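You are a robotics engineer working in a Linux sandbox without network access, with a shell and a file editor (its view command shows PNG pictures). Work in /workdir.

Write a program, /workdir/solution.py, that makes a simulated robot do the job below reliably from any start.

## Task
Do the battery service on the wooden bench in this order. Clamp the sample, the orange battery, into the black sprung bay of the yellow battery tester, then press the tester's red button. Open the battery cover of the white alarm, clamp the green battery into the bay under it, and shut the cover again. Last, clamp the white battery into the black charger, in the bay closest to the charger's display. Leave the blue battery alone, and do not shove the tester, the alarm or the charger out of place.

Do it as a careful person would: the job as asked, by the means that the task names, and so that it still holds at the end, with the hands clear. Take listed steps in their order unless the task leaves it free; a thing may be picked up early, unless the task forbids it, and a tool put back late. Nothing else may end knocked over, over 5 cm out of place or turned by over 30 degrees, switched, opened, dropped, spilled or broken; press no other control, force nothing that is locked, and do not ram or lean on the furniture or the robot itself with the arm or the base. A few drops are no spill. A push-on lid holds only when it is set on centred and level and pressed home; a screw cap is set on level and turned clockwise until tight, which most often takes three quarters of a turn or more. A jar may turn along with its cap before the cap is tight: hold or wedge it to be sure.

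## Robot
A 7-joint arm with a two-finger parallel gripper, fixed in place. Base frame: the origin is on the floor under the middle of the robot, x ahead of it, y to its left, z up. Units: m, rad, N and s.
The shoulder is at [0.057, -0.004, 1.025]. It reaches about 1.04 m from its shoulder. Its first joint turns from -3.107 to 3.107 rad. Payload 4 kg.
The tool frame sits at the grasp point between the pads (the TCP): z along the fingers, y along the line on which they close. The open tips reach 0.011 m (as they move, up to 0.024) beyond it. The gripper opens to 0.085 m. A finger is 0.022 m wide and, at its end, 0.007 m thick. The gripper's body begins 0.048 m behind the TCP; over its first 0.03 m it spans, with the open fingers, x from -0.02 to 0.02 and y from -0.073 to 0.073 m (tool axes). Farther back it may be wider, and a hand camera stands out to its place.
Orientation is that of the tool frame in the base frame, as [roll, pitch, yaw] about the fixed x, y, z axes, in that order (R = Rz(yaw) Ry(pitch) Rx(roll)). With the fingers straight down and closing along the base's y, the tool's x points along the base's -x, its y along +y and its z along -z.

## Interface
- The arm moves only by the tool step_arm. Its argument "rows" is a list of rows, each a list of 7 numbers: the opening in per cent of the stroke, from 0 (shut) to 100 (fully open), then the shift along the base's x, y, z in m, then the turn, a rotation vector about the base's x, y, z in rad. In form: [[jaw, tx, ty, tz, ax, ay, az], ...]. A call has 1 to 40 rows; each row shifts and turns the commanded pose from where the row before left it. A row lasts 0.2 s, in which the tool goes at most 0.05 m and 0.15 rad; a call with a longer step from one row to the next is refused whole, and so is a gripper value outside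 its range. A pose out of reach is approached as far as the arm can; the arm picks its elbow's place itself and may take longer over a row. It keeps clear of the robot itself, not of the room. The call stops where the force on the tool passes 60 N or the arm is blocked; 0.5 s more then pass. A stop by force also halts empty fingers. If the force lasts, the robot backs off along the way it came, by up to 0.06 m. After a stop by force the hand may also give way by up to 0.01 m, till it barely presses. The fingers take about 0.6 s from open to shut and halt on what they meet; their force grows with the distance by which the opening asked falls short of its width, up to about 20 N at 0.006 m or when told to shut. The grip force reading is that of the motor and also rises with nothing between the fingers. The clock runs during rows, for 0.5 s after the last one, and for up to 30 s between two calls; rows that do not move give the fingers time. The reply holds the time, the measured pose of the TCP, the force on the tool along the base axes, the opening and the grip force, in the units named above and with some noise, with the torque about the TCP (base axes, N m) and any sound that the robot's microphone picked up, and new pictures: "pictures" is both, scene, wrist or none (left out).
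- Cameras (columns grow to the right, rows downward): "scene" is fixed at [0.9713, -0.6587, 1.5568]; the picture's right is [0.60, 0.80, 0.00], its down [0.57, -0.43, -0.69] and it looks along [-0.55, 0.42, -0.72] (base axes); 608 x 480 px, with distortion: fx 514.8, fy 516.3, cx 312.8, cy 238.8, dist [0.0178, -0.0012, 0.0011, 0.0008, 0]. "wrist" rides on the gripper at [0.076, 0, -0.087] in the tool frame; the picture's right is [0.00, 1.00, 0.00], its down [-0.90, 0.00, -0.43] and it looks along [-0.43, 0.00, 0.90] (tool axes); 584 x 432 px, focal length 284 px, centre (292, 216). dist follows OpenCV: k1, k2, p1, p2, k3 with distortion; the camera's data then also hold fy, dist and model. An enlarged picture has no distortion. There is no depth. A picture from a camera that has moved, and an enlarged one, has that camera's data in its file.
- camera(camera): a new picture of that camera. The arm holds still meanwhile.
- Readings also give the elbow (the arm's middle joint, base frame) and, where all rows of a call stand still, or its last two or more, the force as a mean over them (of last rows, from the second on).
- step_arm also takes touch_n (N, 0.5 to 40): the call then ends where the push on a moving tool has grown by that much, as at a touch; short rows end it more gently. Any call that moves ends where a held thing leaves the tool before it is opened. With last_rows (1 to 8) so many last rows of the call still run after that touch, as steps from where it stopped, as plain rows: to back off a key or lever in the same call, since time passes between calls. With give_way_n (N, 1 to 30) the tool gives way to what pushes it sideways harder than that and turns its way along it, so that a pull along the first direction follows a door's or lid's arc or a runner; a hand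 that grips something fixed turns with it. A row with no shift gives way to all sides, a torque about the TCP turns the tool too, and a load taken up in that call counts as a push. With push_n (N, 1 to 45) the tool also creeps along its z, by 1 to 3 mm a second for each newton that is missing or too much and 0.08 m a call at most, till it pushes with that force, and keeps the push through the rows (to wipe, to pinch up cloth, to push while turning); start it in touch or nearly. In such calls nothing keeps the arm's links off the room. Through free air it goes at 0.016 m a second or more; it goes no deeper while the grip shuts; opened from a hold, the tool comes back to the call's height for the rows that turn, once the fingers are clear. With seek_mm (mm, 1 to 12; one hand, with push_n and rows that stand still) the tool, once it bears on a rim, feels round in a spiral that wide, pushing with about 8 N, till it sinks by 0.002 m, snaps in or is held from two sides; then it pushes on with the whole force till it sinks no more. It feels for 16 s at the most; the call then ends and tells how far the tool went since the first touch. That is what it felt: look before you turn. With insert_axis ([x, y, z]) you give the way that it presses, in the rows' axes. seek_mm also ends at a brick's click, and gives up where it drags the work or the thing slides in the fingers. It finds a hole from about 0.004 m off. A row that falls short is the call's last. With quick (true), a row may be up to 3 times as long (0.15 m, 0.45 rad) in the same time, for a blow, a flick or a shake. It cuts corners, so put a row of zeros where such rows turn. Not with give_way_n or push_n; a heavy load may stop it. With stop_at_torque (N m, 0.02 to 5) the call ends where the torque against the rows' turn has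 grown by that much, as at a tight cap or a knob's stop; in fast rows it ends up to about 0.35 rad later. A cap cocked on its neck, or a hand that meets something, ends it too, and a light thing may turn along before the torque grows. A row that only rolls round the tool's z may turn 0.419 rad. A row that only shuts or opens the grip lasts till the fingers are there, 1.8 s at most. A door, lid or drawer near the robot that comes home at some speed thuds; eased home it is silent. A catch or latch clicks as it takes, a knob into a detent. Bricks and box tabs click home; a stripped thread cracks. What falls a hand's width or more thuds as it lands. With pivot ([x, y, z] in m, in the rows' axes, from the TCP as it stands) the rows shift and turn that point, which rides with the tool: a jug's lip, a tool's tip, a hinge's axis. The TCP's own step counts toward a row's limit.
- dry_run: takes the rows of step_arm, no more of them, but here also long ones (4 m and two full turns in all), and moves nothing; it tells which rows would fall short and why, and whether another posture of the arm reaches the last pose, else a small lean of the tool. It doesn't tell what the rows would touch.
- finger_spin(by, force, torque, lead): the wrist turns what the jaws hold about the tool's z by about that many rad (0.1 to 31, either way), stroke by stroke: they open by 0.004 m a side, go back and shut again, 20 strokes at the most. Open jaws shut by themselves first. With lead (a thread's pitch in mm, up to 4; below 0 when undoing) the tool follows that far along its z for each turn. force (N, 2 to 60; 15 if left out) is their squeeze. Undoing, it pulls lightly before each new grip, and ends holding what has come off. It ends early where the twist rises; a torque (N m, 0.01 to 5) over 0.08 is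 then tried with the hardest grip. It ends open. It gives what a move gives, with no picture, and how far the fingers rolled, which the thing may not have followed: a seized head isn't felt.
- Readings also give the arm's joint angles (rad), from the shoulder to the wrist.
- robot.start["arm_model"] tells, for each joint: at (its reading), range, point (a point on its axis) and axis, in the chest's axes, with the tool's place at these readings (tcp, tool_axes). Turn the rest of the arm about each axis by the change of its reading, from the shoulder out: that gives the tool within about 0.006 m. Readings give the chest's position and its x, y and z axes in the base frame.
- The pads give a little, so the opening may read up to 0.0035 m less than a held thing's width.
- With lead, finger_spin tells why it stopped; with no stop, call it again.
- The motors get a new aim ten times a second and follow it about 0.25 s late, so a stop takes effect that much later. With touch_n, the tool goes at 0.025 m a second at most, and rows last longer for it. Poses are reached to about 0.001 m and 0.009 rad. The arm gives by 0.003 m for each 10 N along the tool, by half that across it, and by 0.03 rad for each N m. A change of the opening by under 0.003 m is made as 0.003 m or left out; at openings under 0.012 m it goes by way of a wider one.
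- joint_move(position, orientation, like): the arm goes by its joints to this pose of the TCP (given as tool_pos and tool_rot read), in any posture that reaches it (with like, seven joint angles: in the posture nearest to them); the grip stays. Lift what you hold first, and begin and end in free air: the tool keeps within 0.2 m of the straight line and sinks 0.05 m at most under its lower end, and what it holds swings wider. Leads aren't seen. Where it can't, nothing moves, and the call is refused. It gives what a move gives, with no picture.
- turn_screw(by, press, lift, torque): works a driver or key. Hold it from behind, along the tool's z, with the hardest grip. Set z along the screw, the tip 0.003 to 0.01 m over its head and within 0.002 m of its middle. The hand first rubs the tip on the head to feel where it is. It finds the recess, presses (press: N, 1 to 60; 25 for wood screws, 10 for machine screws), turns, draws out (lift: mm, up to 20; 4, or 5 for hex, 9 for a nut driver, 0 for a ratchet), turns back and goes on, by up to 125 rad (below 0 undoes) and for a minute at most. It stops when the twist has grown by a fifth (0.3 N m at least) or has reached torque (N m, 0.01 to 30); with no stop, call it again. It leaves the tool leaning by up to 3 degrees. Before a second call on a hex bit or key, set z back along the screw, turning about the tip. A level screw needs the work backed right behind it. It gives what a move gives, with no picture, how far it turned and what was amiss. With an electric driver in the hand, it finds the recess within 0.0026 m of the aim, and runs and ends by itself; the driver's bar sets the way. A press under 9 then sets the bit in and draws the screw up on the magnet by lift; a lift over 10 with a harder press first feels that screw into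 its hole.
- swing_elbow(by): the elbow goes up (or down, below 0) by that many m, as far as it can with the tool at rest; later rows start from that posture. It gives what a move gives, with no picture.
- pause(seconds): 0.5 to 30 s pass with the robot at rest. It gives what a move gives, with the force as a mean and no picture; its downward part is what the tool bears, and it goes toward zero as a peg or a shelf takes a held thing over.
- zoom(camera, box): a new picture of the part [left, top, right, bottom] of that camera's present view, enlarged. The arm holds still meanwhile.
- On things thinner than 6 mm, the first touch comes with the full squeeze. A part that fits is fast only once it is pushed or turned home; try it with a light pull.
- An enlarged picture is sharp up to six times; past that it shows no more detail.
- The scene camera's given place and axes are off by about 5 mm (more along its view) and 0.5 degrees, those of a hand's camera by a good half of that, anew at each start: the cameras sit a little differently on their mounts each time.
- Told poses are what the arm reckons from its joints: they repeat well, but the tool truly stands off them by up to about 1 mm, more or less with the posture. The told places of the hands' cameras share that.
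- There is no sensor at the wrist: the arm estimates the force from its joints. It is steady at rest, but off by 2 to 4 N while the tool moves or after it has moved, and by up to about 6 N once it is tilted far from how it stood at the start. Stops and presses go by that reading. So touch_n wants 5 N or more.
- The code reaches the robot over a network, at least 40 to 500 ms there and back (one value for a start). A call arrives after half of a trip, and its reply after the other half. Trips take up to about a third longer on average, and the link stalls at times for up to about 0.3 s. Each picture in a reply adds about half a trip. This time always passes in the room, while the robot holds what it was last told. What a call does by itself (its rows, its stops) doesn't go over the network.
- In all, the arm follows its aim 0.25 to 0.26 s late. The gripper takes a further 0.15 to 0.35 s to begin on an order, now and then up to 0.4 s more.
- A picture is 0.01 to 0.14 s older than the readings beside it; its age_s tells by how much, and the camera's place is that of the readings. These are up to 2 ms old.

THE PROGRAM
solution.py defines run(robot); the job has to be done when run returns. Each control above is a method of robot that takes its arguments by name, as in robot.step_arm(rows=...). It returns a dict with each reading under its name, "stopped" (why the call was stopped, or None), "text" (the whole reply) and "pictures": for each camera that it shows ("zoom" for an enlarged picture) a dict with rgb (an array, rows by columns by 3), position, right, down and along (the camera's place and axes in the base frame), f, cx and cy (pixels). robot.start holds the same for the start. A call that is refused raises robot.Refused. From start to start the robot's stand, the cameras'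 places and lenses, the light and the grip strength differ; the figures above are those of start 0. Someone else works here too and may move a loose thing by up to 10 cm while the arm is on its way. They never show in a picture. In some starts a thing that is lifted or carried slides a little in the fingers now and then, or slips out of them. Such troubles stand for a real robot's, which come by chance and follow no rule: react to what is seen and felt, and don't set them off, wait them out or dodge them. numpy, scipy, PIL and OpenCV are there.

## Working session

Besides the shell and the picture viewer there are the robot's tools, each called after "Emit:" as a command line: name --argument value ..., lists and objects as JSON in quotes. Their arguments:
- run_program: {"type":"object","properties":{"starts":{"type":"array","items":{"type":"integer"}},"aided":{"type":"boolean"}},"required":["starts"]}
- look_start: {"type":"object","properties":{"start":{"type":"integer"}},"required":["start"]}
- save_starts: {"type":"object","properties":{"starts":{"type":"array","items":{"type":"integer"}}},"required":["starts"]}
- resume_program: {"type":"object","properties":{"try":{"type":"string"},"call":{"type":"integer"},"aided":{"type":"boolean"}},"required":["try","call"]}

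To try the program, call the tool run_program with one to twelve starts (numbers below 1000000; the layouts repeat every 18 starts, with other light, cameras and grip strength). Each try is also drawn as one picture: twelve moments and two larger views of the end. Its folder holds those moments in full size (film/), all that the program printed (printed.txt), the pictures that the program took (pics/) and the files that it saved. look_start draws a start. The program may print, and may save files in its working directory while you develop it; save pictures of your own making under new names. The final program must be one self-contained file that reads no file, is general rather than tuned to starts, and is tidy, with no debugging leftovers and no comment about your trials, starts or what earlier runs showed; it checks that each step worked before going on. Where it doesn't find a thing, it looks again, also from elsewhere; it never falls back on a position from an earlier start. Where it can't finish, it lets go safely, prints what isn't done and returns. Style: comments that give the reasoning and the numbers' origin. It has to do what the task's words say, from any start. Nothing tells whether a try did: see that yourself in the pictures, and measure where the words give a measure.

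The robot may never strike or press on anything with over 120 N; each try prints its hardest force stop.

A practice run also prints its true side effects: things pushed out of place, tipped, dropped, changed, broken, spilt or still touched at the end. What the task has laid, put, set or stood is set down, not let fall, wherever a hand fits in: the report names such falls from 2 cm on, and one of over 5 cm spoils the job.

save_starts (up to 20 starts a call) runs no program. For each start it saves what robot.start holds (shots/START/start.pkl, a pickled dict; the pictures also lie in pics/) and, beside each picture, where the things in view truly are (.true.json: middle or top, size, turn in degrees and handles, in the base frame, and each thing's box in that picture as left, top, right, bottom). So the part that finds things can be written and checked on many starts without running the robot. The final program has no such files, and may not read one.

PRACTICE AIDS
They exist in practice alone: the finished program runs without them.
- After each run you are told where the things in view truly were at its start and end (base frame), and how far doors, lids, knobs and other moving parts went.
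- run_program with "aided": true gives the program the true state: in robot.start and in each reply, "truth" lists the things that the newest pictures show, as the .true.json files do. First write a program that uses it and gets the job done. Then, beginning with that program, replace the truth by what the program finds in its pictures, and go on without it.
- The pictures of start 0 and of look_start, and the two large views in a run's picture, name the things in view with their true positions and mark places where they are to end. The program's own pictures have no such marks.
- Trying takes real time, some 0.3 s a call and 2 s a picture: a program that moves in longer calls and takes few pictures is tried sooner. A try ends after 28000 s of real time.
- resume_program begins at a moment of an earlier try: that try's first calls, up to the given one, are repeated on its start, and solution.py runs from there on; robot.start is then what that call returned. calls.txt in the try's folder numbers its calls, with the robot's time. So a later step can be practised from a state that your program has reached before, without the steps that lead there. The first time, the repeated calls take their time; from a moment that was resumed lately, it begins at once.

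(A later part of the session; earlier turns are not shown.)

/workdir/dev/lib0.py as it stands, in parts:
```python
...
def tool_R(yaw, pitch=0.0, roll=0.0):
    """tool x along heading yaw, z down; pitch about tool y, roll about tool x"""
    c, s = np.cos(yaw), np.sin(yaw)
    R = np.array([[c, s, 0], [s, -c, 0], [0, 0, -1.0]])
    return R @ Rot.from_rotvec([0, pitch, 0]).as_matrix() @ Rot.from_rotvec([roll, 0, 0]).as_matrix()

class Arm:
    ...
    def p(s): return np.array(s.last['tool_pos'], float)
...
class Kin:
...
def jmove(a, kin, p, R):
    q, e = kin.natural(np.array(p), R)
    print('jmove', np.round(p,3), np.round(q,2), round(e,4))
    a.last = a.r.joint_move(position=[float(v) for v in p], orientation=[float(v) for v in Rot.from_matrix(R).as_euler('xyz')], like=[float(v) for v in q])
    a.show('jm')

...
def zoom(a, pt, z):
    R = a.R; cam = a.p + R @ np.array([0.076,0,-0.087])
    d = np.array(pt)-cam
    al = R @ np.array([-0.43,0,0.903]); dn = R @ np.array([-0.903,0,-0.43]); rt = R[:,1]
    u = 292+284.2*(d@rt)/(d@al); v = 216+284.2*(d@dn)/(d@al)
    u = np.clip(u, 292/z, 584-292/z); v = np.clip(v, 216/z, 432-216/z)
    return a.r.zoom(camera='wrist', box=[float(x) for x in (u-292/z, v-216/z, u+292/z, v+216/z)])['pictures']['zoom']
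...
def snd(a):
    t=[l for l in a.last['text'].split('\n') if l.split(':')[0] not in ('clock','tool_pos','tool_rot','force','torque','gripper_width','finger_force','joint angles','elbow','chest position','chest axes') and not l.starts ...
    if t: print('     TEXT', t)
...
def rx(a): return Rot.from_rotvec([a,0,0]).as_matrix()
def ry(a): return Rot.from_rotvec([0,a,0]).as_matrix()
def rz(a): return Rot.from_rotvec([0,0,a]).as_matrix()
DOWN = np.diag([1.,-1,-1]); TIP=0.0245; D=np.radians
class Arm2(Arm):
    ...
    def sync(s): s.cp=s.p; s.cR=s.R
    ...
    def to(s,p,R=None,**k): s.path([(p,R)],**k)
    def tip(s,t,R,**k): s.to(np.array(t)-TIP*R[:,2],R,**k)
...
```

View /tmp/a.png

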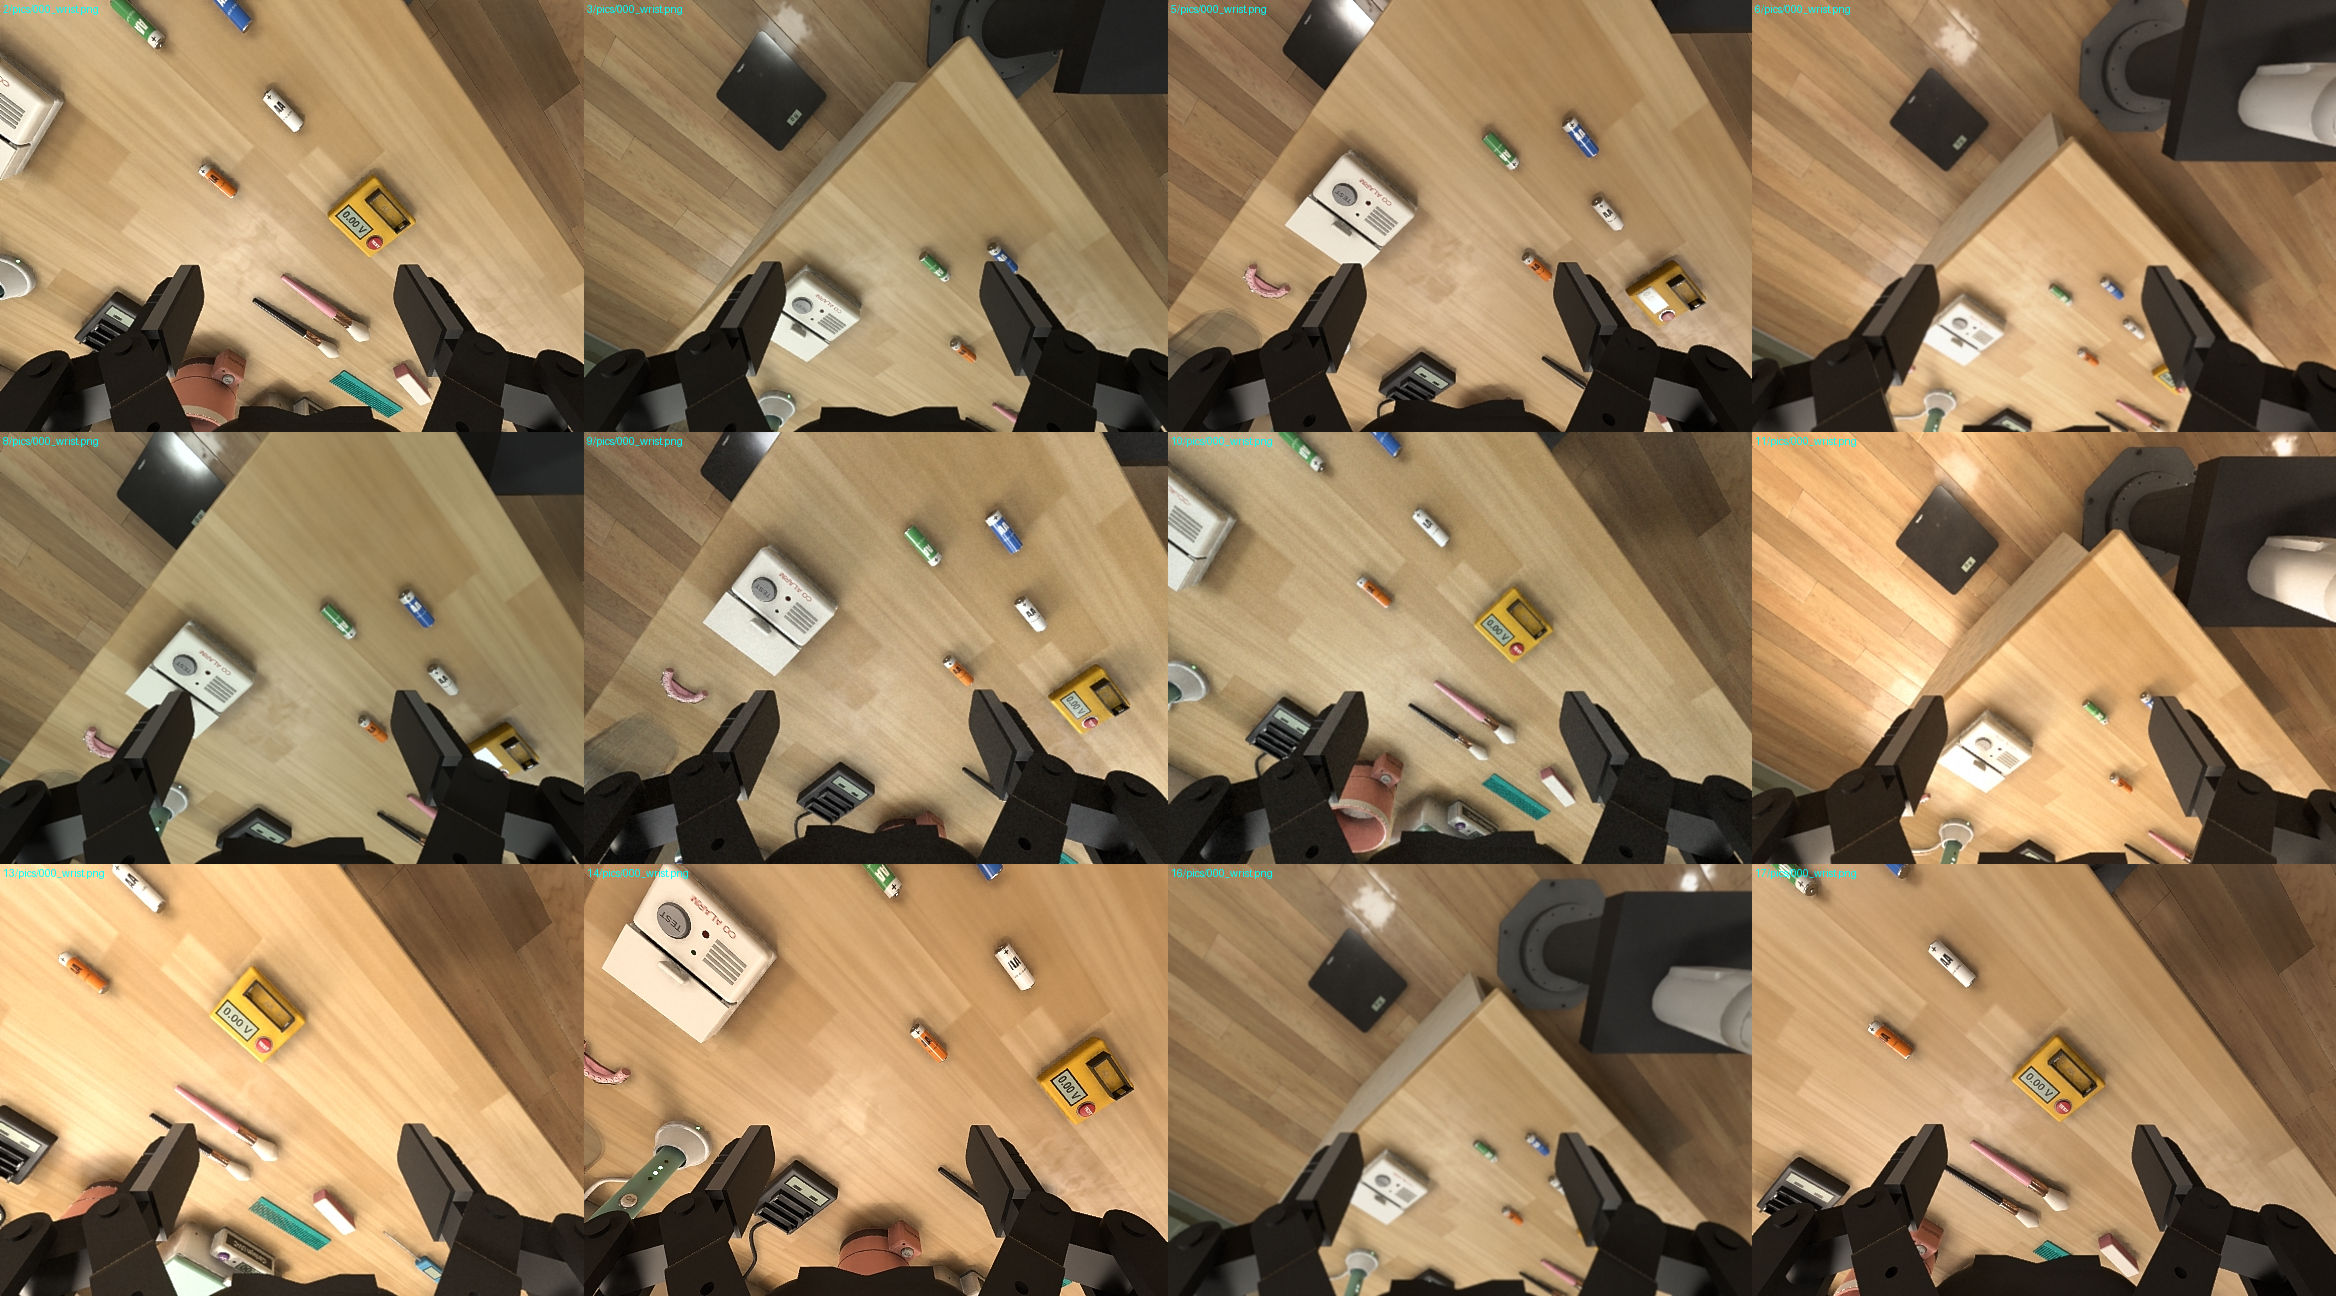

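```bash
cd /workdir; python3 - <<'EOF'
import json,numpy as np
for s in range(18):
    d=json.load(open(f'shots/{s}/pics/000_scene.json'));p=np.array(d['position']);a=np.array(d['along'])
    t={x['name']:x for x in json.load(open(f'shots/{s}/pics/000_scene.true.json'))['things']}
    g=p+a*(0.85-p[2])/a[2]
    print(s,g.round(2),(g-t['battery tester bay']['top']).round(2))
EOF
cat dev/lib0.py > solution.py; cat >> solution.py <<'EOF'

def run(robot):
    a = Arm2(robot); kin = Kin(robot.start)
    log=[]; known={}
    T={t['name']:t for t in robot.start['truth']}
    off=np.array(T['battery tester bay']['top'])-[0.553,-0.072,0.866]
    nominal={'orange':[0.519,-0.273,0.857],'green':[0.364,-0.329,0.857],'white':[0.442,-0.195,0.857],'blue':[0.35,-0.244,0.857]}
    st={k:dict(c=np.array(v)+off,yaw=135.0 if k!='green' else -45.0,tilt=90) for k,v in nominal.items()}
    dev={'tester':dict(c=np.array([0.553,-0.072,0.866])+off,yaw=45),'alarm':dict(c=np.array([0.457,-0.521,0.862])+off,yaw=-135),'charger':dict(c=np.array([0.749,-0.446,0.87])+off,yaw=-135)}
    names={'battery tester bay':'tester','alarm battery bay':'alarm','charger front bay':'charger'}
    held=[None]
    def upd(r):
        bs=[t for t in r.get('truth',[]) if t['name']=='rechargeable battery']; free=set(st); rest=[]
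        for t in bs:
            k=[k for k in free if np.linalg.norm(st[k]['c']-t['centre'])<0.003]
            if k: free.discard(k[0]); st[k[0]].update(yaw=t['yaw'],tilt=t['tilt'])
            else: rest.append(t)
        for t in rest:
            k=held[0] if held[0] in free else min(free,key=lambda k:np.linalg.norm(st[k]['c']-t['centre']))
            if k!=held[0]: print('MOVED',k,st[k],t, 'tcp',a.p)
            st[k].update(c=np.array(t['centre']),yaw=t['yaw'],tilt=t['tilt']); free.discard(k)
        for t in r.get('truth',[]):
            if t['name'] in names:
                d=dev[names[t['name']]]
                if np.linalg.norm(d['c']-t['top'])>0.003: print('MOVED',t,d,'tcp',a.p)
                d.update(c=np.array(t['top']),yaw=t['yaw'])
    def snap(tag,pt=None,z=1):
        if pt is None: r=robot.camera(camera='wrist'); pic=r['pictures']['wrist']
        else:
            R = a.R; d = np.array(pt)-(a.p + R @ np.array([0.076,0,-0.087]))
            al = R @ np.array([-0.43,0,0.903]); dn = R @ np.array([-0.903,0,-0.43]); rt = R[:,1]
            u = 292+284.2*(d@rt)/(d@al); v = 216+284.2*(d@dn)/(d@al)
            u = np.clip(u, 292/z, 584-292/z); v = np.clip(v, 216/z, 432-216/z)
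            r=robot.zoom(camera='wrist', box=[float(x) for x in (u-292/z, v-216/z, u+292/z, v+216/z)]); pic=r['pictures']['zoom']
        upd(r)
        log.append(dict(tag=tag,pic=pic,p=a.p,R=a.R,w=a.last['gripper_width'],st=pickle.loads(pickle.dumps(st)),dev=pickle.loads(pickle.dumps(dev))))
    def aim(target,dist,yaw,pitch,**k):
        R=tool_R(yaw,pitch); cam=np.array(target)-dist*(R@[-0.43,0,0.903])
        a.to(cam-R@[0.076,0,-0.087],R,**k)
    az=lambda p: np.arctan2(p[1],p[0]-0.06)
    W=lambda k,x,y,z: dev[k]['c']+rz(D(dev[k]['yaw']))@[x,y,z]
    g=np.array([0.45,-0.28,0.85])+off
    R=tool_R(az(g),D(25.5)); jmove(a,kin,g+[0,0,0.42]-R@[0.076,0,-0.087],R); a.sync()
    snap('over')
    for k in dev: snap('over_'+k,W(k,0,-0.015,0),5)
    for k in ('orange','green','white'): snap('over_'+k,st[k]['c'],6)
    c=W('tester',0,-0.02,0)
    aim(c,0.19,az(c),D(25.5)); snap('tester0',c,2.5)
    for i,y in enumerate((-100,0,100)):
        aim(c,0.19,az(c)+D(y),0); snap(f'tester{i+1}',c,2.5)
    aim(c,0.19,az(c),D(45)); snap('tester4',c,2.5)
    c=W('alarm',0,-0.02,0.02)
    aim(c,0.2,D(-45),D(25.5)); snap('alarm0',c,1.8)
    aim(c,0.2,D(-45),D(50)); snap('alarm1',c,1.8)
    aim(c,0.2,D(45),D(0)); snap('alarm2',c,1.8)
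    a.to([*(np.array([0.5,-0.3])+off[:2]),1.0],tool_R(D(-45),D(25.5)))
    c=W('charger',0,-0.01,0.0)
    aim(c,0.19,D(-45),D(30)); snap('charger0',c,2.2)
    aim(c,0.19,D(-45),D(50)); snap('charger1',c,2.2)
    a.to([*(np.array([0.5,-0.3])+off[:2]),1.0],tool_R(D(-45)))
    for k,d,roll in (('orange','tester',0),('green','alarm',5),('white','charger',22)):
        for attempt in range(3):
            b=st[k]['c'].copy(); yaw=D(st[k]['yaw']+90); yaw=(yaw-az(b)+np.pi)%(2*np.pi)-np.pi+az(b)
            a.to([*a.cp[:2],0.97]); a.to([*b[:2],0.97],tool_R(az(b)),jaw=36); snap(k+'_wide')
            aim(b,0.19,az(b),0); snap(k+'_near',b,4)
            a.tip(b+[0,0,0.025],tool_R(yaw)); snap(k+'_pre',b,3)
            if np.linalg.norm(st[k]['c']-b)<0.003: break
        R=tool_R(yaw); a.to(a.cp+0.5*(a.cp-a.p)*0); a.sync()
        a.tip(b-[0,0,0.004],R); a.to(a.cp,jaw=0); held[0]=k; snap(k+'_grip',b,3); home=a.cp.copy()
        def rel(tag):
            print(k,tag,'in hand',np.round((a.R.T@(st[k]['c']-a.p))*1000,1),st[k]['yaw'],st[k]['tilt'],'w',a.last['gripper_width'],a.last['finger_force'],a.last['clock']); snd(a)
        rel('grip')
        a.to(a.cp+[0,0,0.045]); snap(k+'_lift',a.p+0.0205*a.R[:,2],3); rel('lift')
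        a.to(a.cp,tool_R(az(b)))
        Rd=rz(D(dev[d]['yaw']))@rx(D(roll))@ry(D(10))@DOWN
        a.to(W(d,0,0,0.055 if d=='alarm' else 0.035)-0.0205*Rd[:,2],Rd); snap(k+'_hover',a.p+0.0205*a.R[:,2],3); rel('hover'); snap(k+'_hoverwide',W(d,0,-0.015,0.01),1.7)
        a.to(home+[0,0,0.05],tool_R(az(b))); a.to(home+[0,0,0.02],R); snap(k+'_back',a.p+0.0205*a.R[:,2],3); rel('back')
        a.to(home+[0,0,0.001]); a.to(a.cp,jaw=36); a.to(a.cp+[0,0,0.08]); snap(k+'_after'); held[0]=None; a.to(a.cp,tool_R(az(b)))
    pickle.dump(log,open('log.pkl','wb'))
EOF
```

```text
0 [ 0.43 -0.25  0.85] [-0.13 -0.18 -0.02]
1 [ 0.44 -0.14  0.85] [-0.01 -0.11 -0.02]
2 [ 0.48 -0.16  0.85] [-0.01 -0.09 -0.02]
3 [ 0.4  -0.35  0.85] [-0.16 -0.28 -0.02]
4 [ 0.3  -0.24  0.85] [-0.15 -0.2  -0.02]
5 [ 0.25 -0.41  0.85] [-0.23 -0.34 -0.02]
6 [ 0.42 -0.25  0.85] [-0.13 -0.17 -0.02]
7 [ 0.33 -0.15  0.85] [-0.12 -0.11 -0.02]
8 [ 0.46 -0.13  0.85] [-0.02 -0.06 -0.02]
9 [ 0.3  -0.34  0.85] [-0.14 -0.3  -0.02]
10 [ 0.46 -0.22  0.85] [-0.02 -0.15 -0.02]
11 [ 0.24 -0.14  0.85] [-0.2  -0.11 -0.02]
12 [ 0.34 -0.25  0.85] [-0.14 -0.17 -0.02]
13 [ 0.29 -0.12  0.85] [-0.16 -0.08 -0.02]
14 [ 0.34 -0.25  0.85] [-0.14 -0.18 -0.02]
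15 [ 0.32 -0.24  0.85] [-0.16 -0.17 -0.02]
16 [ 0.29 -0.24  0.85] [-0.19 -0.17 -0.02]
17 [ 0.5  -0.13  0.85] [ 0.02 -0.05 -0.02]
```

Emit:
run_program --starts '[0,1,2,3,5,6,8,9,11,13,14,16]' --aided true

```text
start 0: the program ran to its end; ended at 148 s after 105 calls; force stops 0; side effects: none; picture: runs/008_start0/film.png
truly, at the start (base frame, m): rechargeable battery middle [0.519, -0.273, 0.857], turned 135.0 degrees; battery tester bay top [0.553, -0.072, 0.866], turned 45.0 degrees; battery tester test button middle [0.598, -0.081, 0.868], slid to -0.0 (shut 0.0, open 0.002); alarm battery cover middle [0.458, -0.522, 0.882], turned to -0.0 degrees (shut 0.0, open 105.0); rechargeable battery middle [0.364, -0.329, 0.857], turned -45.0 degrees; alarm battery bay top [0.457, -0.521, 0.862], turned -135.0 degrees; rechargeable battery middle [0.442, -0.195, 0.857], turned 135.0 degrees; charger front bay top [0.749, -0.446, 0.87], turned -135.0 degrees; battery tester middle [0.567, -0.087, 0.863], turned 45.0 degrees; blusher brush middle [0.714, -0.134, 0.863], turned 50.0 degrees; rechargeable battery middle [0.35, -0.244, 0.857], turned 135.0 degrees
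truly, at the end (base frame, m): rechargeable battery middle [0.52, -0.272, 0.857], turned 135.0 degrees; battery tester bay top [0.553, -0.072, 0.866], turned 45.0 degrees; battery tester test button middle [0.598, -0.081, 0.868], slid to -0.0 (shut 0.0, open 0.002); alarm battery cover middle [0.458, -0.522, 0.882], turned to -0.0 degrees (shut 0.0, open 105.0); rechargeable battery middle [0.364, -0.329, 0.857], turned -45.0 degrees; alarm battery bay top [0.457, -0.521, 0.862], turned -135.0 degrees; rechargeable battery middle [0.442, -0.194, 0.857], turned 135.0 degrees; charger front bay top [0.749, -0.446, 0.87], turned -135.0 degrees; rechargeable battery middle [0.35, -0.244, 0.857], turned 135.0 degrees; battery tester middle [0.567, -0.087, 0.863], turned 45.0 degrees; carbon monoxide alarm middle [0.437, -0.5, 0.866], turned -135.0 degrees; blusher brush middle [0.714, -0.134, 0.863], turned 50.0 degrees; alarm test button middle [0.405, -0.5, 0.884], slid to -0.0 (shut 0.0, open 0.002); foundation brush middle [0.757, -0.177, 0.86], turned 50.0 degrees; battery charger middle [0.753, -0.449, 0.865], turned -135.0 degrees; electric toothbrush middle [0.657, -0.58, 0.937], turned -135.0 degrees
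truly, parts that move: battery tester test button slides from 0 (shut) to 2 (open) mm: -0 at the start, -0 to -0 on the way, -0 at the end; alarm battery cover turns from 0 (shut) to 105 (open) degrees: -0 at the start, -0 to -0 on the way, -0 at the end; alarm test button slides from 0 (shut) to 2 (open) mm: -0 at the start, -0 to -0 on the way, -0 at the end; battery tester bay spring slides from 0 (shut) to 2 (open) mm: -0 at the start, -0 to -0 on the way, -0 at the end; steriliser box start button slides from 0 (shut) to 2 (open) mm: -0 at the start, -0 to -0 on the way, -0 at the end; brush washer ribbed disc turns from 0 (shut) to 360 (open) degrees: -0 at the start, -0 to -0 on the way, -0 at the end; charger front bay spring slides from 0 (shut) to 2 (open) mm: -0 at the start, -0 to -0 on the way, -0 at the end; charger rear bay spring slides from 0 (shut) to 2 (open) mm: -0 at the start, -0 to -0 on the way, -0 at the end
jmove [ 0.425 -0.262  1.159] [-0.63  0.   -0.    1.59 -0.    1.1   0.01] 0.0
jm t 8.3 p [0.4246, -0.2623, 1.1588] r [3.141, -0.445, -0.623] F [1.6, 0.6, -0.1] T [0.26, 0.34, -0.04] w 0.0853 ff 0.0 q [-0.71, 0.007, -0.084, 1.588, 0.0, 1.103, 0.003] stop None
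orange grip in hand [ 0.  -0.  19.8] 135.0 90 w 0.0145 19.8 58.8
     TEXT ['mean force: [-0.02, 0.49, -0.51]']
orange lift in hand [-0.7  0.  20.4] 135.0 90 w 0.0145 19.7 59.9
orange hover in hand [-0.6 -0.2 20. ] -45.0 100 w 0.0145 19.8 66.8
orange back in hand [-1.2  0.4 20.1] 135.0 90 w 0.0145 19.9 74.0
green grip in hand [ 0.6  0.2 20.5] -45.0 90 w 0.0145 20.2 91.3
     TEXT ['mean force: [-0.43, -1.58, -1.35]']
green lift in hand [ 1.   0.5 20.3] -45.0 90 w 0.0145 19.5 92.5
green hover in hand [ 1.4 -0.2 20.6] 135.0 100 w 0.0145 19.7 99.2
green back in hand [ 1.1 -0.4 20.5] -45.0 90 w 0.0145 19.7 106.0
white grip in hand [ 0.1 -0.  20.1] 135.0 90 w 0.0145 19.5 123.4
     TEXT ['mean force: [-0.25, 0.77, -2.65]']
white lift in hand [ 0.2 -0.2 20.7] 135.0 90 w 0.0145 19.8 124.5
white hover in hand [ 0.6  0.6 20.6] 135.0 99 w 0.0145 19.7 132.3
white back in hand [ 0.2  0.1 19.6] 135.0 90 w 0.014 19.6 140.2

start 1: the program crashed; ended at 0 s after 1 calls; force stops 0; side effects: none; picture: runs/008_start1/film.png
truly, at the start (base frame, m): rechargeable battery middle [0.413, -0.237, 0.857], turned 135.0 degrees; battery tester bay top [0.447, -0.037, 0.866], turned 45.0 degrees; battery tester test button middle [0.492, -0.045, 0.868], slid to -0.0 (shut 0.0, open 0.002); alarm battery cover middle [0.352, -0.487, 0.882], turned to -0.0 degrees (shut 0.0, open 105.0); rechargeable battery middle [0.258, -0.293, 0.857], turned -45.0 degrees; alarm battery bay top [0.351, -0.485, 0.862], turned -135.0 degrees; rechargeable battery middle [0.336, -0.159, 0.857], turned 135.0 degrees; charger front bay top [0.643, -0.41, 0.87], turned -135.0 degrees; battery tester middle [0.461, -0.051, 0.863], turned 45.0 degrees; rechargeable battery middle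 [0.244, -0.209, 0.857], turned 135.0 degrees; blusher brush middle [0.608, -0.099, 0.863], turned 50.0 degrees; foundation brush middle [0.651, -0.142, 0.86], turned 50.0 degrees
truly, at the end (base frame, m): rechargeable battery middle [0.413, -0.237, 0.857], turned 135.0 degrees; battery tester bay top [0.447, -0.037, 0.866], turned 45.0 degrees; battery tester test button middle [0.492, -0.045, 0.868], slid to -0.0 (shut 0.0, open 0.002); alarm battery cover middle [0.352, -0.487, 0.882], turned to -0.0 degrees (shut 0.0, open 105.0); rechargeable battery middle [0.258, -0.293, 0.857], turned -45.0 degrees; alarm battery bay top [0.351, -0.485, 0.862], turned -135.0 degrees; rechargeable battery middle [0.336, -0.159, 0.857], turned 135.0 degrees; charger front bay top [0.643, -0.41, 0.87], turned -135.0 degrees; battery tester middle [0.461, -0.051, 0.863], turned 45.0 degrees; rechargeable battery middle [0.244, -0.209, 0.857], turned 135.0 degrees; blusher brush middle [0.608, -0.099, 0.863], turned 50.0 degrees; foundation brush middle [0.651, -0.142, 0.86], turned 50.0 degrees
truly, parts that move: battery tester test button slides from 0 (shut) to 2 (open) mm: -0 at the start, -0 to -0 on the way, -0 at the end; alarm battery cover turns from 0 (shut) to 105 (open) degrees: -0 at the start, -0 to -0 on the way, -0 at the end
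jmove [ 0.32  -0.225  1.159] [-0.72 -0.25 -0.    1.8  -0.    1.14  0.01] 0.0
Traceback (most recent call last):
  File "solution.py", line 163, in run
    R=tool_R(az(g),D(25.5)); jmove(a,kin,g+[0,0,0.42]-R@[0.076,0,-0.087],R); a.sync()
                             ~~~~~^^^^^^^^^^^^^^^^^^^^^^^^^^^^^^^^^^^^^^^^^
  File "solution.py", line 66, in jmove
    a.last = a.r.joint_move(position=[float(v) for v in p], orientation=[float(v) for v in Rot.from_matrix(R).as_euler('xyz')], like=[float(v) for v in q])
             ~~~~~~~~~~~~~~^^^^^^^^^^^^^^^^^^^^^^^^^^^^^^^^^^^^^^^^^^^^^^^^^^^^^^^^^^^^^^^^^^^^^^^^^^^^^^^^^^^^^^^^^^^^^^^^^^^^^^^^^^^^^^^^^^^^^^^^^^^^^^^^
Refused: it found no way there; nothing moved

start 2: the program ran to its end; ended at 174 s after 105 calls; force stops 0; side effects: none; picture: runs/008_start2/film.png
truly, at the start (base frame, m): rechargeable battery middle [0.449, -0.273, 0.857], turned 135.0 degrees; battery tester bay top [0.482, -0.072, 0.866], turned 45.0 degrees; battery tester test button middle [0.527, -0.081, 0.868], slid to -0.0 (shut 0.0, open 0.002); alarm battery cover middle [0.388, -0.522, 0.882], turned to -0.0 degrees (shut 0.0, open 105.0); rechargeable battery middle [0.294, -0.329, 0.857], turned -45.0 degrees; alarm battery bay top [0.386, -0.521, 0.862], turned -135.0 degrees; rechargeable battery middle [0.371, -0.195, 0.857], turned 135.0 degrees; charger front bay top [0.679, -0.446, 0.87], turned -135.0 degrees; battery tester middle [0.497, -0.087, 0.863], turned 45.0 degrees; rechargeable battery middle [0.279, -0.244, 0.857], turned 135.0 degrees; blusher brush middle [0.643, -0.134, 0.863], turned 50.0 degrees; foundation brush middle [0.686, -0.177, 0.86], turned 50.0 degrees; alarm test button middle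 [0.334, -0.5, 0.884], slid to -0.0 (shut 0.0, open 0.002); carbon monoxide alarm middle [0.366, -0.5, 0.866], turned -135.0 degrees; brush washer power button middle [0.757, -0.284, 0.89], slid to -0.0 (shut 0.0, open 0.002); charger front bay spring middle [0.697, -0.428, 0.876], slid to -0.0 (shut 0.0, open 0.002)
truly, at the end (base frame, m): rechargeable battery middle [0.449, -0.273, 0.857], turned 135.0 degrees; battery tester bay top [0.482, -0.072, 0.866], turned 45.0 degrees; battery tester test button middle [0.527, -0.081, 0.868], slid to -0.0 (shut 0.0, open 0.002); alarm battery cover middle [0.388, -0.522, 0.882], turned to -0.0 degrees (shut 0.0, open 105.0); rechargeable battery middle [0.293, -0.329, 0.857], turned -45.0 degrees; alarm battery bay top [0.386, -0.521, 0.862], turned -135.0 degrees; rechargeable battery middle [0.371, -0.195, 0.857], turned 135.0 degrees; charger front bay top [0.679, -0.446, 0.87], turned -135.0 degrees; rechargeable battery middle [0.279, -0.244, 0.857], turned 135.0 degrees; battery tester middle [0.497, -0.087, 0.863], turned 45.0 degrees; carbon monoxide alarm middle [0.366, -0.5, 0.866], turned -135.0 degrees; blusher brush middle [0.643, -0.134, 0.863], turned 50.0 degrees; alarm test button middle [0.334, -0.5, 0.884], slid to -0.0 (shut 0.0, open 0.002); foundation brush middle [0.686, -0.177, 0.86], turned 50.0 degrees; brush washer power button middle [0.757, -0.284, 0.89], slid to -0.0 (shut 0.0, open 0.002); charger front bay spring middle [0.697, -0.428, 0.876], slid to -0.0 (shut 0.0, open 0.002)
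truly, parts that move: battery tester test button slides from 0 (shut) to 2 (open) mm: -0 at the start, -0 to -0 on the way, -0 at the end; alarm battery cover turns from 0 (shut) to 105 (open) degrees: -0 at the start, -0 to -0 on the way, -0 at the end; alarm test button slides from 0 (shut) to 2 (open) mm: -0 at the start, -0 to -0 on the way, -0 at the end; brush washer power button slides from 0 (shut) to 2 (open) mm: -0 at the start, -0 to -0 on the way, -0 at the end; charger front bay spring slides from 0 (shut) to 2 (open) mm: -0 at the start, -0 to -0 on the way, -0 at the end; electric toothbrush power button slides from 0 (shut) to 2 (open) mm: -0 at the start, -0 to -0 on the way, -0 at the end; battery tester bay spring slides from 0 (shut) to 2 (open) mm: -0 at the start, -0 to -0 on the way, -0 at the end; charger rear bay spring slides from 0 (shut) to 2 (open) mm: -0 at the start, -0 to -0 on the way, -0 at the end
jmove [ 0.356 -0.259  1.159] [-0.73 -0.13 -0.    1.71 -0.    1.11  0.01] 0.0
jm t 8.2 p [0.3556, -0.2594, 1.1587] r [3.138, -0.447, -0.721] F [-0.1, 0.2, -0.4] T [-0.06, 0.06, -0.07] w 0.0852 ff 0.1 q [-0.686, -0.131, 0.03, 1.717, 0.01, 1.108, -0.007] stop None
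STOP clock: 32.0
tool_pos: [0.4469, -0.0764, 0.9331]
tool_rot: [3.074, -0.728, -0.014]
force: [1.0, 0.6, 1.9]
torque: [0.08, 0.41, -0.15]
gripper_width: 0.0852
finger_force: 0.0
joint angles: [-1.382, 0.536, -1.484, 2.532, -1.1, -0.586, 1.344]
elbow: [0.0881, -0.2081, 1.3899]
out of reach, approached as far as the arm can: row 16 (row 16: joint 4 at its end (1 is at the shoulder); short by 0.004 m and 0.105 rad)
joints allow a turn about the tool's z of: [4.538, -2.793]
chest position: [0.0001, -0.0002, 1.0248]
chest axes: [[1.0, 0.0, 0.0], [0.0, 1.0, 0.0], [0.0, 0.0, 1.0]]
orange grip in hand [ 0.3  0.8 20.7] 135.0 90 w 0.0144 31.4 69.0
     TEXT ['mean force: [0.15, 0.6, 0.37]']
orange lift in hand [-0.  -0.2 20.6] 135.0 90 w 0.0144 31.5 70.9
orange hover in hand [-0.9 -0.8 21. ] -45.0 100 w 0.0144 31.7 78.4
orange back in hand [ 0.4  0.  20.5] 135.0 90 w 0.0144 31.8 86.5
green grip in hand [-0.9 -0.2 20.2] -45.0 90 w 0.0144 31.6 108.4
     TEXT ['mean force: [-0.25, 0.22, 2.14]']
green lift in hand [-0.   0.2 20.5] -45.0 90 w 0.0144 31.1 110.1
green hover in hand [-0.9 -0.3 20.6] 135.0 100 w 0.0144 31.8 117.6
green back in hand [-0.3 -0.4 20.2] -45.0 90 w 0.0144 31.3 125.6
white grip in hand [-0.1 -0.2 20.2] 135.0 90 w 0.0144 31.7 147.2
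     TEXT ['mean force: [0.74, -0.57, 1.94]']
white lift in hand [-0.8 -0.2 20.2] 135.0 90 w 0.0144 31.5 149.0
white hover in hand [-1.4 -0.1 20.4] 135.0 99 w 0.0144 31.3 157.1
white back in hand [-1.1 -0.3 19.9] 135.0 90 w 0.0144 31.5 165.7

start 3: the program ran to its end; ended at 144 s after 105 calls; force stops 0; side effects: none; picture: runs/008_start3/film.png
truly, at the start (base frame, m): rechargeable battery middle [0.52, -0.272, 0.857], turned 135.0 degrees; battery tester bay top [0.553, -0.072, 0.866], turned 45.0 degrees; battery tester test button middle [0.598, -0.081, 0.868], slid to -0.0 (shut 0.0, open 0.002); alarm battery cover middle [0.458, -0.522, 0.882], turned to -0.0 degrees (shut 0.0, open 105.0); rechargeable battery middle [0.364, -0.329, 0.857], turned -45.0 degrees; alarm battery bay top [0.457, -0.52, 0.862], turned -135.0 degrees; rechargeable battery middle [0.442, -0.195, 0.857], turned 135.0 degrees; charger front bay top [0.75, -0.445, 0.87], turned -135.0 degrees; alarm test button middle [0.405, -0.5, 0.884], slid to -0.0 (shut 0.0, open 0.002); rechargeable battery middle [0.35, -0.244, 0.857], turned 135.0 degrees; carbon monoxide alarm middle [0.437, -0.5, 0.866], turned -135.0 degrees
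truly, at the end (base frame, m): rechargeable battery middle [0.52, -0.272, 0.857], turned 135.0 degrees; battery tester bay top [0.553, -0.072, 0.866], turned 45.0 degrees; battery tester test button middle [0.598, -0.081, 0.868], slid to -0.0 (shut 0.0, open 0.002); alarm battery cover middle [0.458, -0.522, 0.882], turned to -0.0 degrees (shut 0.0, open 105.0); rechargeable battery middle [0.364, -0.328, 0.857], turned -45.0 degrees; alarm battery bay top [0.457, -0.52, 0.862], turned -135.0 degrees; rechargeable battery middle [0.443, -0.195, 0.857], turned 135.0 degrees; charger front bay top [0.75, -0.445, 0.87], turned -135.0 degrees; rechargeable battery middle [0.35, -0.244, 0.857], turned 135.0 degrees; battery tester middle [0.567, -0.087, 0.863], turned 45.0 degrees; blusher brush middle [0.714, -0.134, 0.863], turned 50.0 degrees; carbon monoxide alarm middle [0.437, -0.5, 0.866], turned -135.0 degrees; alarm test button middle [0.405, -0.5, 0.884], slid to -0.0 (shut 0.0, open 0.002); foundation brush middle [0.757, -0.177, 0.86], turned 50.0 degrees; brush washer power button middle [0.828, -0.284, 0.89], slid to -0.0 (shut 0.0, open 0.002); battery charger middle [0.753, -0.449, 0.865], turned -135.0 degrees
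truly, parts that move: battery tester test button slides from 0 (shut) to 2 (open) mm: -0 at the start, -0 to -0 on the way, -0 at the end; alarm battery cover turns from 0 (shut) to 105 (open) degrees: -0 at the start, -0 to -0 on the way, -0 at the end; alarm test button slides from 0 (shut) to 2 (open) mm: -0 at the start, -0 to -0 on the way, -0 at the end; electric toothbrush power button slides from 0 (shut) to 2 (open) mm: -0 at the start, -0 to -0 on the way, -0 at the end; battery tester bay spring slides from 0 (shut) to 2 (open) mm: -0 at the start, -0 to -0 on the way, -0 at the end; brush washer power button slides from 0 (shut) to 2 (open) mm: -0 at the start, -0 to -0 on the way, -0 at the end; brush washer ribbed disc turns from 0 (shut) to 360 (open) degrees: -0 at the start, -0 to -0 on the way, -0 at the end; charger front bay spring slides from 0 (shut) to 2 (open) mm: -0 at the start, -0 to -0 on the way, -0 at the end
jmove [ 0.425 -0.262  1.159] [-0.63  0.   -0.    1.59 -0.    1.1   0.  ] 0.0
jm t 6.5 p [0.4248, -0.2621, 1.1588] r [-3.142, -0.445, -0.626] F [-0.4, -0.4, -0.9] T [-0.13, -0.14, 0.09] w 0.0852 ff 0.1 q [-0.728, 0.007, -0.101, 1.588, 0.002, 1.101, -0.002] stop None
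orange grip in hand [-0.2 -0.4 20.4] 135.0 90 w 0.0144 26.6 56.3
     TEXT ['mean force: [-0.36, -0.44, 0.45]']
orange lift in hand [-1.1  0.4 20.3] 135.0 90 w 0.0144 27.0 57.3
orange hover in hand [-0.6 -0.1 20.6] -45.0 100 w 0.0144 26.8 64.1
orange back in hand [-1.   0.3 20.7] 135.0 90 w 0.0144 27.0 71.2
green grip in hand [ 0.  -0.1 21. ] -45.0 90 w 0.0144 27.0 88.0
     TEXT ['mean force: [-0.5, 0.21, 0.09]']
green lift in hand [ 0.4 -0.3 21.4] -45.0 90 w 0.0144 26.7 89.2
green hover in hand [ 0.3  0.4 20.5] 135.0 100 w 0.0144 26.6 95.8
green back in hand [ 0.6 -0.5 21.5] -45.0 90 w 0.0144 26.6 102.5
white grip in hand [-0.2 -0.3 20.1] 135.0 90 w 0.0144 27.2 119.8
     TEXT ['mean force: [-0.06, -0.16, -0.41]']
white lift in hand [ 0.2 -0.2 20.4] 135.0 90 w 0.0144 26.8 121.1
white hover in hand [ 0.5  0.2 20.4] 135.0 99 w 0.0144 26.6 128.8
white back in hand [ 0.1  0.1 20.1] 135.0 90 w 0.0144 27.5 136.6

start 5: the program ran to its end; ended at 141 s after 105 calls; force stops 0; side effects: none; picture: runs/008_start5/film.png
truly, at the start (base frame, m): rechargeable battery middle [0.449, -0.272, 0.857], turned 135.0 degrees; battery tester bay top [0.482, -0.072, 0.866], turned 45.0 degrees; battery tester test button middle [0.528, -0.081, 0.868], slid to -0.0 (shut 0.0, open 0.002); alarm battery cover middle [0.388, -0.522, 0.882], turned to -0.0 degrees (shut 0.0, open 105.0); rechargeable battery middle [0.294, -0.329, 0.857], turned -45.0 degrees; alarm battery bay top [0.386, -0.52, 0.862], turned -135.0 degrees; rechargeable battery middle [0.371, -0.195, 0.857], turned 135.0 degrees; charger front bay top [0.679, -0.445, 0.87], turned -135.0 degrees; alarm test button middle [0.334, -0.5, 0.884], slid to -0.0 (shut 0.0, open 0.002);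 carbon monoxide alarm middle [0.366, -0.5, 0.866], turned -135.0 degrees; rechargeable battery middle [0.279, -0.244, 0.857], turned 135.0 degrees; toothbrush head middle [0.585, -0.578, 1.05], turned -135.0 degrees; electric toothbrush power button middle [0.576, -0.569, 0.957], slid to -0.0 (shut 0.0, open 0.002); electric toothbrush middle [0.587, -0.58, 0.937], turned -135.0 degrees; battery tester bay spring middle [0.464, -0.09, 0.872], slid to -0.0 (shut 0.0, open 0.002); dental retainer middle [0.479, -0.649, 0.855], turned -135.0 degrees
truly, at the end (base frame, m): rechargeable battery middle [0.449, -0.271, 0.857], turned 135.0 degrees; battery tester bay top [0.482, -0.072, 0.866], turned 45.0 degrees; battery tester test button middle [0.528, -0.081, 0.868], slid to -0.0 (shut 0.0, open 0.002); alarm battery cover middle [0.388, -0.522, 0.882], turned to -0.0 degrees (shut 0.0, open 105.0); rechargeable battery middle [0.293, -0.328, 0.857], turned -45.0 degrees; alarm battery bay top [0.386, -0.52, 0.862], turned -135.0 degrees; rechargeable battery middle [0.37, -0.194, 0.857], turned 135.0 degrees; charger front bay top [0.679, -0.445, 0.87], turned -135.0 degrees; rechargeable battery middle [0.279, -0.244, 0.857], turned 135.0 degrees; battery tester bay spring middle [0.464, -0.09, 0.872], slid to -0.0 (shut 0.0, open 0.002); battery tester middle [0.497, -0.087, 0.863], turned 45.0 degrees; carbon monoxide alarm middle [0.366, -0.5, 0.866], turned -135.0 degrees; blusher brush middle [0.643, -0.134, 0.863], turned 50.0 degrees; alarm test button middle [0.334, -0.5, 0.884], slid to -0.0 (shut 0.0, open 0.002); foundation brush middle [0.686, -0.177, 0.86], turned 50.0 degrees; brush washer power button middle [0.757, -0.284, 0.89], slid to -0.0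 (shut 0.0, open 0.002)
truly, parts that move: battery tester test button slides from 0 (shut) to 2 (open) mm: -0 at the start, -0 to -0 on the way, -0 at the end; alarm battery cover turns from 0 (shut) to 105 (open) degrees: -0 at the start, -0 to -0 on the way, -0 at the end; alarm test button slides from 0 (shut) to 2 (open) mm: -0 at the start, -0 to -0 on the way, -0 at the end; electric toothbrush power button slides from 0 (shut) to 2 (open) mm: -0 at the start, -0 to -0 on the way, -0 at the end; battery tester bay spring slides from 0 (shut) to 2 (open) mm: -0 at the start, -0 to -0 on the way, -0 at the end; brush washer power button slides from 0 (shut) to 2 (open) mm: -0 at the start, -0 to -0 on the way, -0 at the end; brush washer ribbed disc turns from 0 (shut) to 360 (open) degrees: -0 at the start, -0 to -0 on the way, -0 at the end; charger front bay spring slides from 0 (shut) to 2 (open) mm: -0 at the start, -0 to -0 on the way, -0 at the end
jmove [ 0.356 -0.259  1.159] [-0.73 -0.13 -0.    1.71 -0.    1.11  0.01] 0.0
jm t 6.7 p [0.3558, -0.2593, 1.1587] r [-3.14, -0.443, -0.721] F [0.8, -0.1, -1.4] T [0.07, -0.26, -0.15] w 0.0852 ff 0.0 q [-0.684, -0.129, 0.037, 1.714, 0.003, 1.114, -0.002] stop None
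STOP clock: 25.3
tool_pos: [0.4471, -0.076, 0.9322]
tool_rot: [3.061, -0.728, 0.021]
force: [1.4, 0.9, -0.3]
torque: [0.09, -0.01, 0.0]
gripper_width: 0.0852
finger_force: 0.1
joint angles: [-1.386, 0.499, -1.438, 2.534, -1.035, -0.527, 1.316]
elbow: [0.0849, -0.1951, 1.3969]
out of reach, approached as far as the arm can: row 15 (row 15: joint 4 at its end (1 is at the shoulder); short by 0.003 m and 0.052 rad)
joints allow a turn about the tool's z of: [4.712, -2.967]
chest position: [0.0001, -0.0, 1.0248]
chest axes: [[1.0, 0.0, 0.0], [0.0, 1.0, 0.0], [0.0, 0.0, 1.0]]
orange grip in hand [-0.4  0.6 20.4] 135.0 90 w 0.0144 35.5 55.2
     TEXT ['mean force: [0.19, 0.62, -0.27]']
orange lift in hand [-2.   0.6 20.8] 135.0 90 w 0.0144 35.8 56.3
orange hover in hand [-2.1 -0.9 20.7] -45.0 100 w 0.0144 36.1 62.9
orange back in hand [-1.1  1.  20.2] 135.0 90 w 0.0144 36.0 69.6
green grip in hand [-0.3  0.2 20.3] -45.0 90 w 0.0144 36.1 86.5
     TEXT ['mean force: [0.5, 0.09, -0.63]']
green lift in hand [ 0.2 -1.  21.2] -45.0 90 w 0.0144 35.7 87.6
green hover in hand [-0.2 -0.1 20.6] 135.0 100 w 0.0144 35.4 94.4
green back in hand [ 0.6 -0.4 20.5] -45.0 90 w 0.0144 35.5 101.1
white grip in hand [ 0.2 -0.6 20.6] 135.0 90 w 0.0144 35.9 118.3
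     TEXT ['mean force: [0.17, -0.1, -1.08]']
white lift in hand [-0.4  0.6 21.1] 135.0 90 w 0.0144 36.1 119.3
white hover in hand [ 0.2  0.9 20.5] 135.0 100 w 0.0144 35.7 126.5
white back in hand [-0.4  0.3 20.2] 135.0 90 w 0.0144 36.5 133.8

start 6: the program ran to its end; ended at 158 s after 105 calls; force stops 0; side effects: none; picture: runs/008_start6/film.png
truly, at the start (base frame, m): rechargeable battery middle [0.519, -0.273, 0.857], turned 135.0 degrees; battery tester bay top [0.553, -0.072, 0.866], turned 45.0 degrees; battery tester test button middle [0.598, -0.081, 0.868], slid to -0.0 (shut 0.0, open 0.002); alarm battery cover middle [0.458, -0.522, 0.882], turned to -0.0 degrees (shut 0.0, open 105.0); rechargeable battery middle [0.364, -0.329, 0.857], turned -45.0 degrees; alarm battery bay top [0.457, -0.521, 0.862], turned -135.0 degrees; rechargeable battery middle [0.442, -0.195, 0.857], turned 135.0 degrees; charger front bay top [0.749, -0.446, 0.87], turned -135.0 degrees; rechargeable battery middle [0.35, -0.244, 0.857], turned 135.0 degrees; alarm test button middle [0.405, -0.5, 0.884], slid to -0.0 (shut 0.0, open 0.002)
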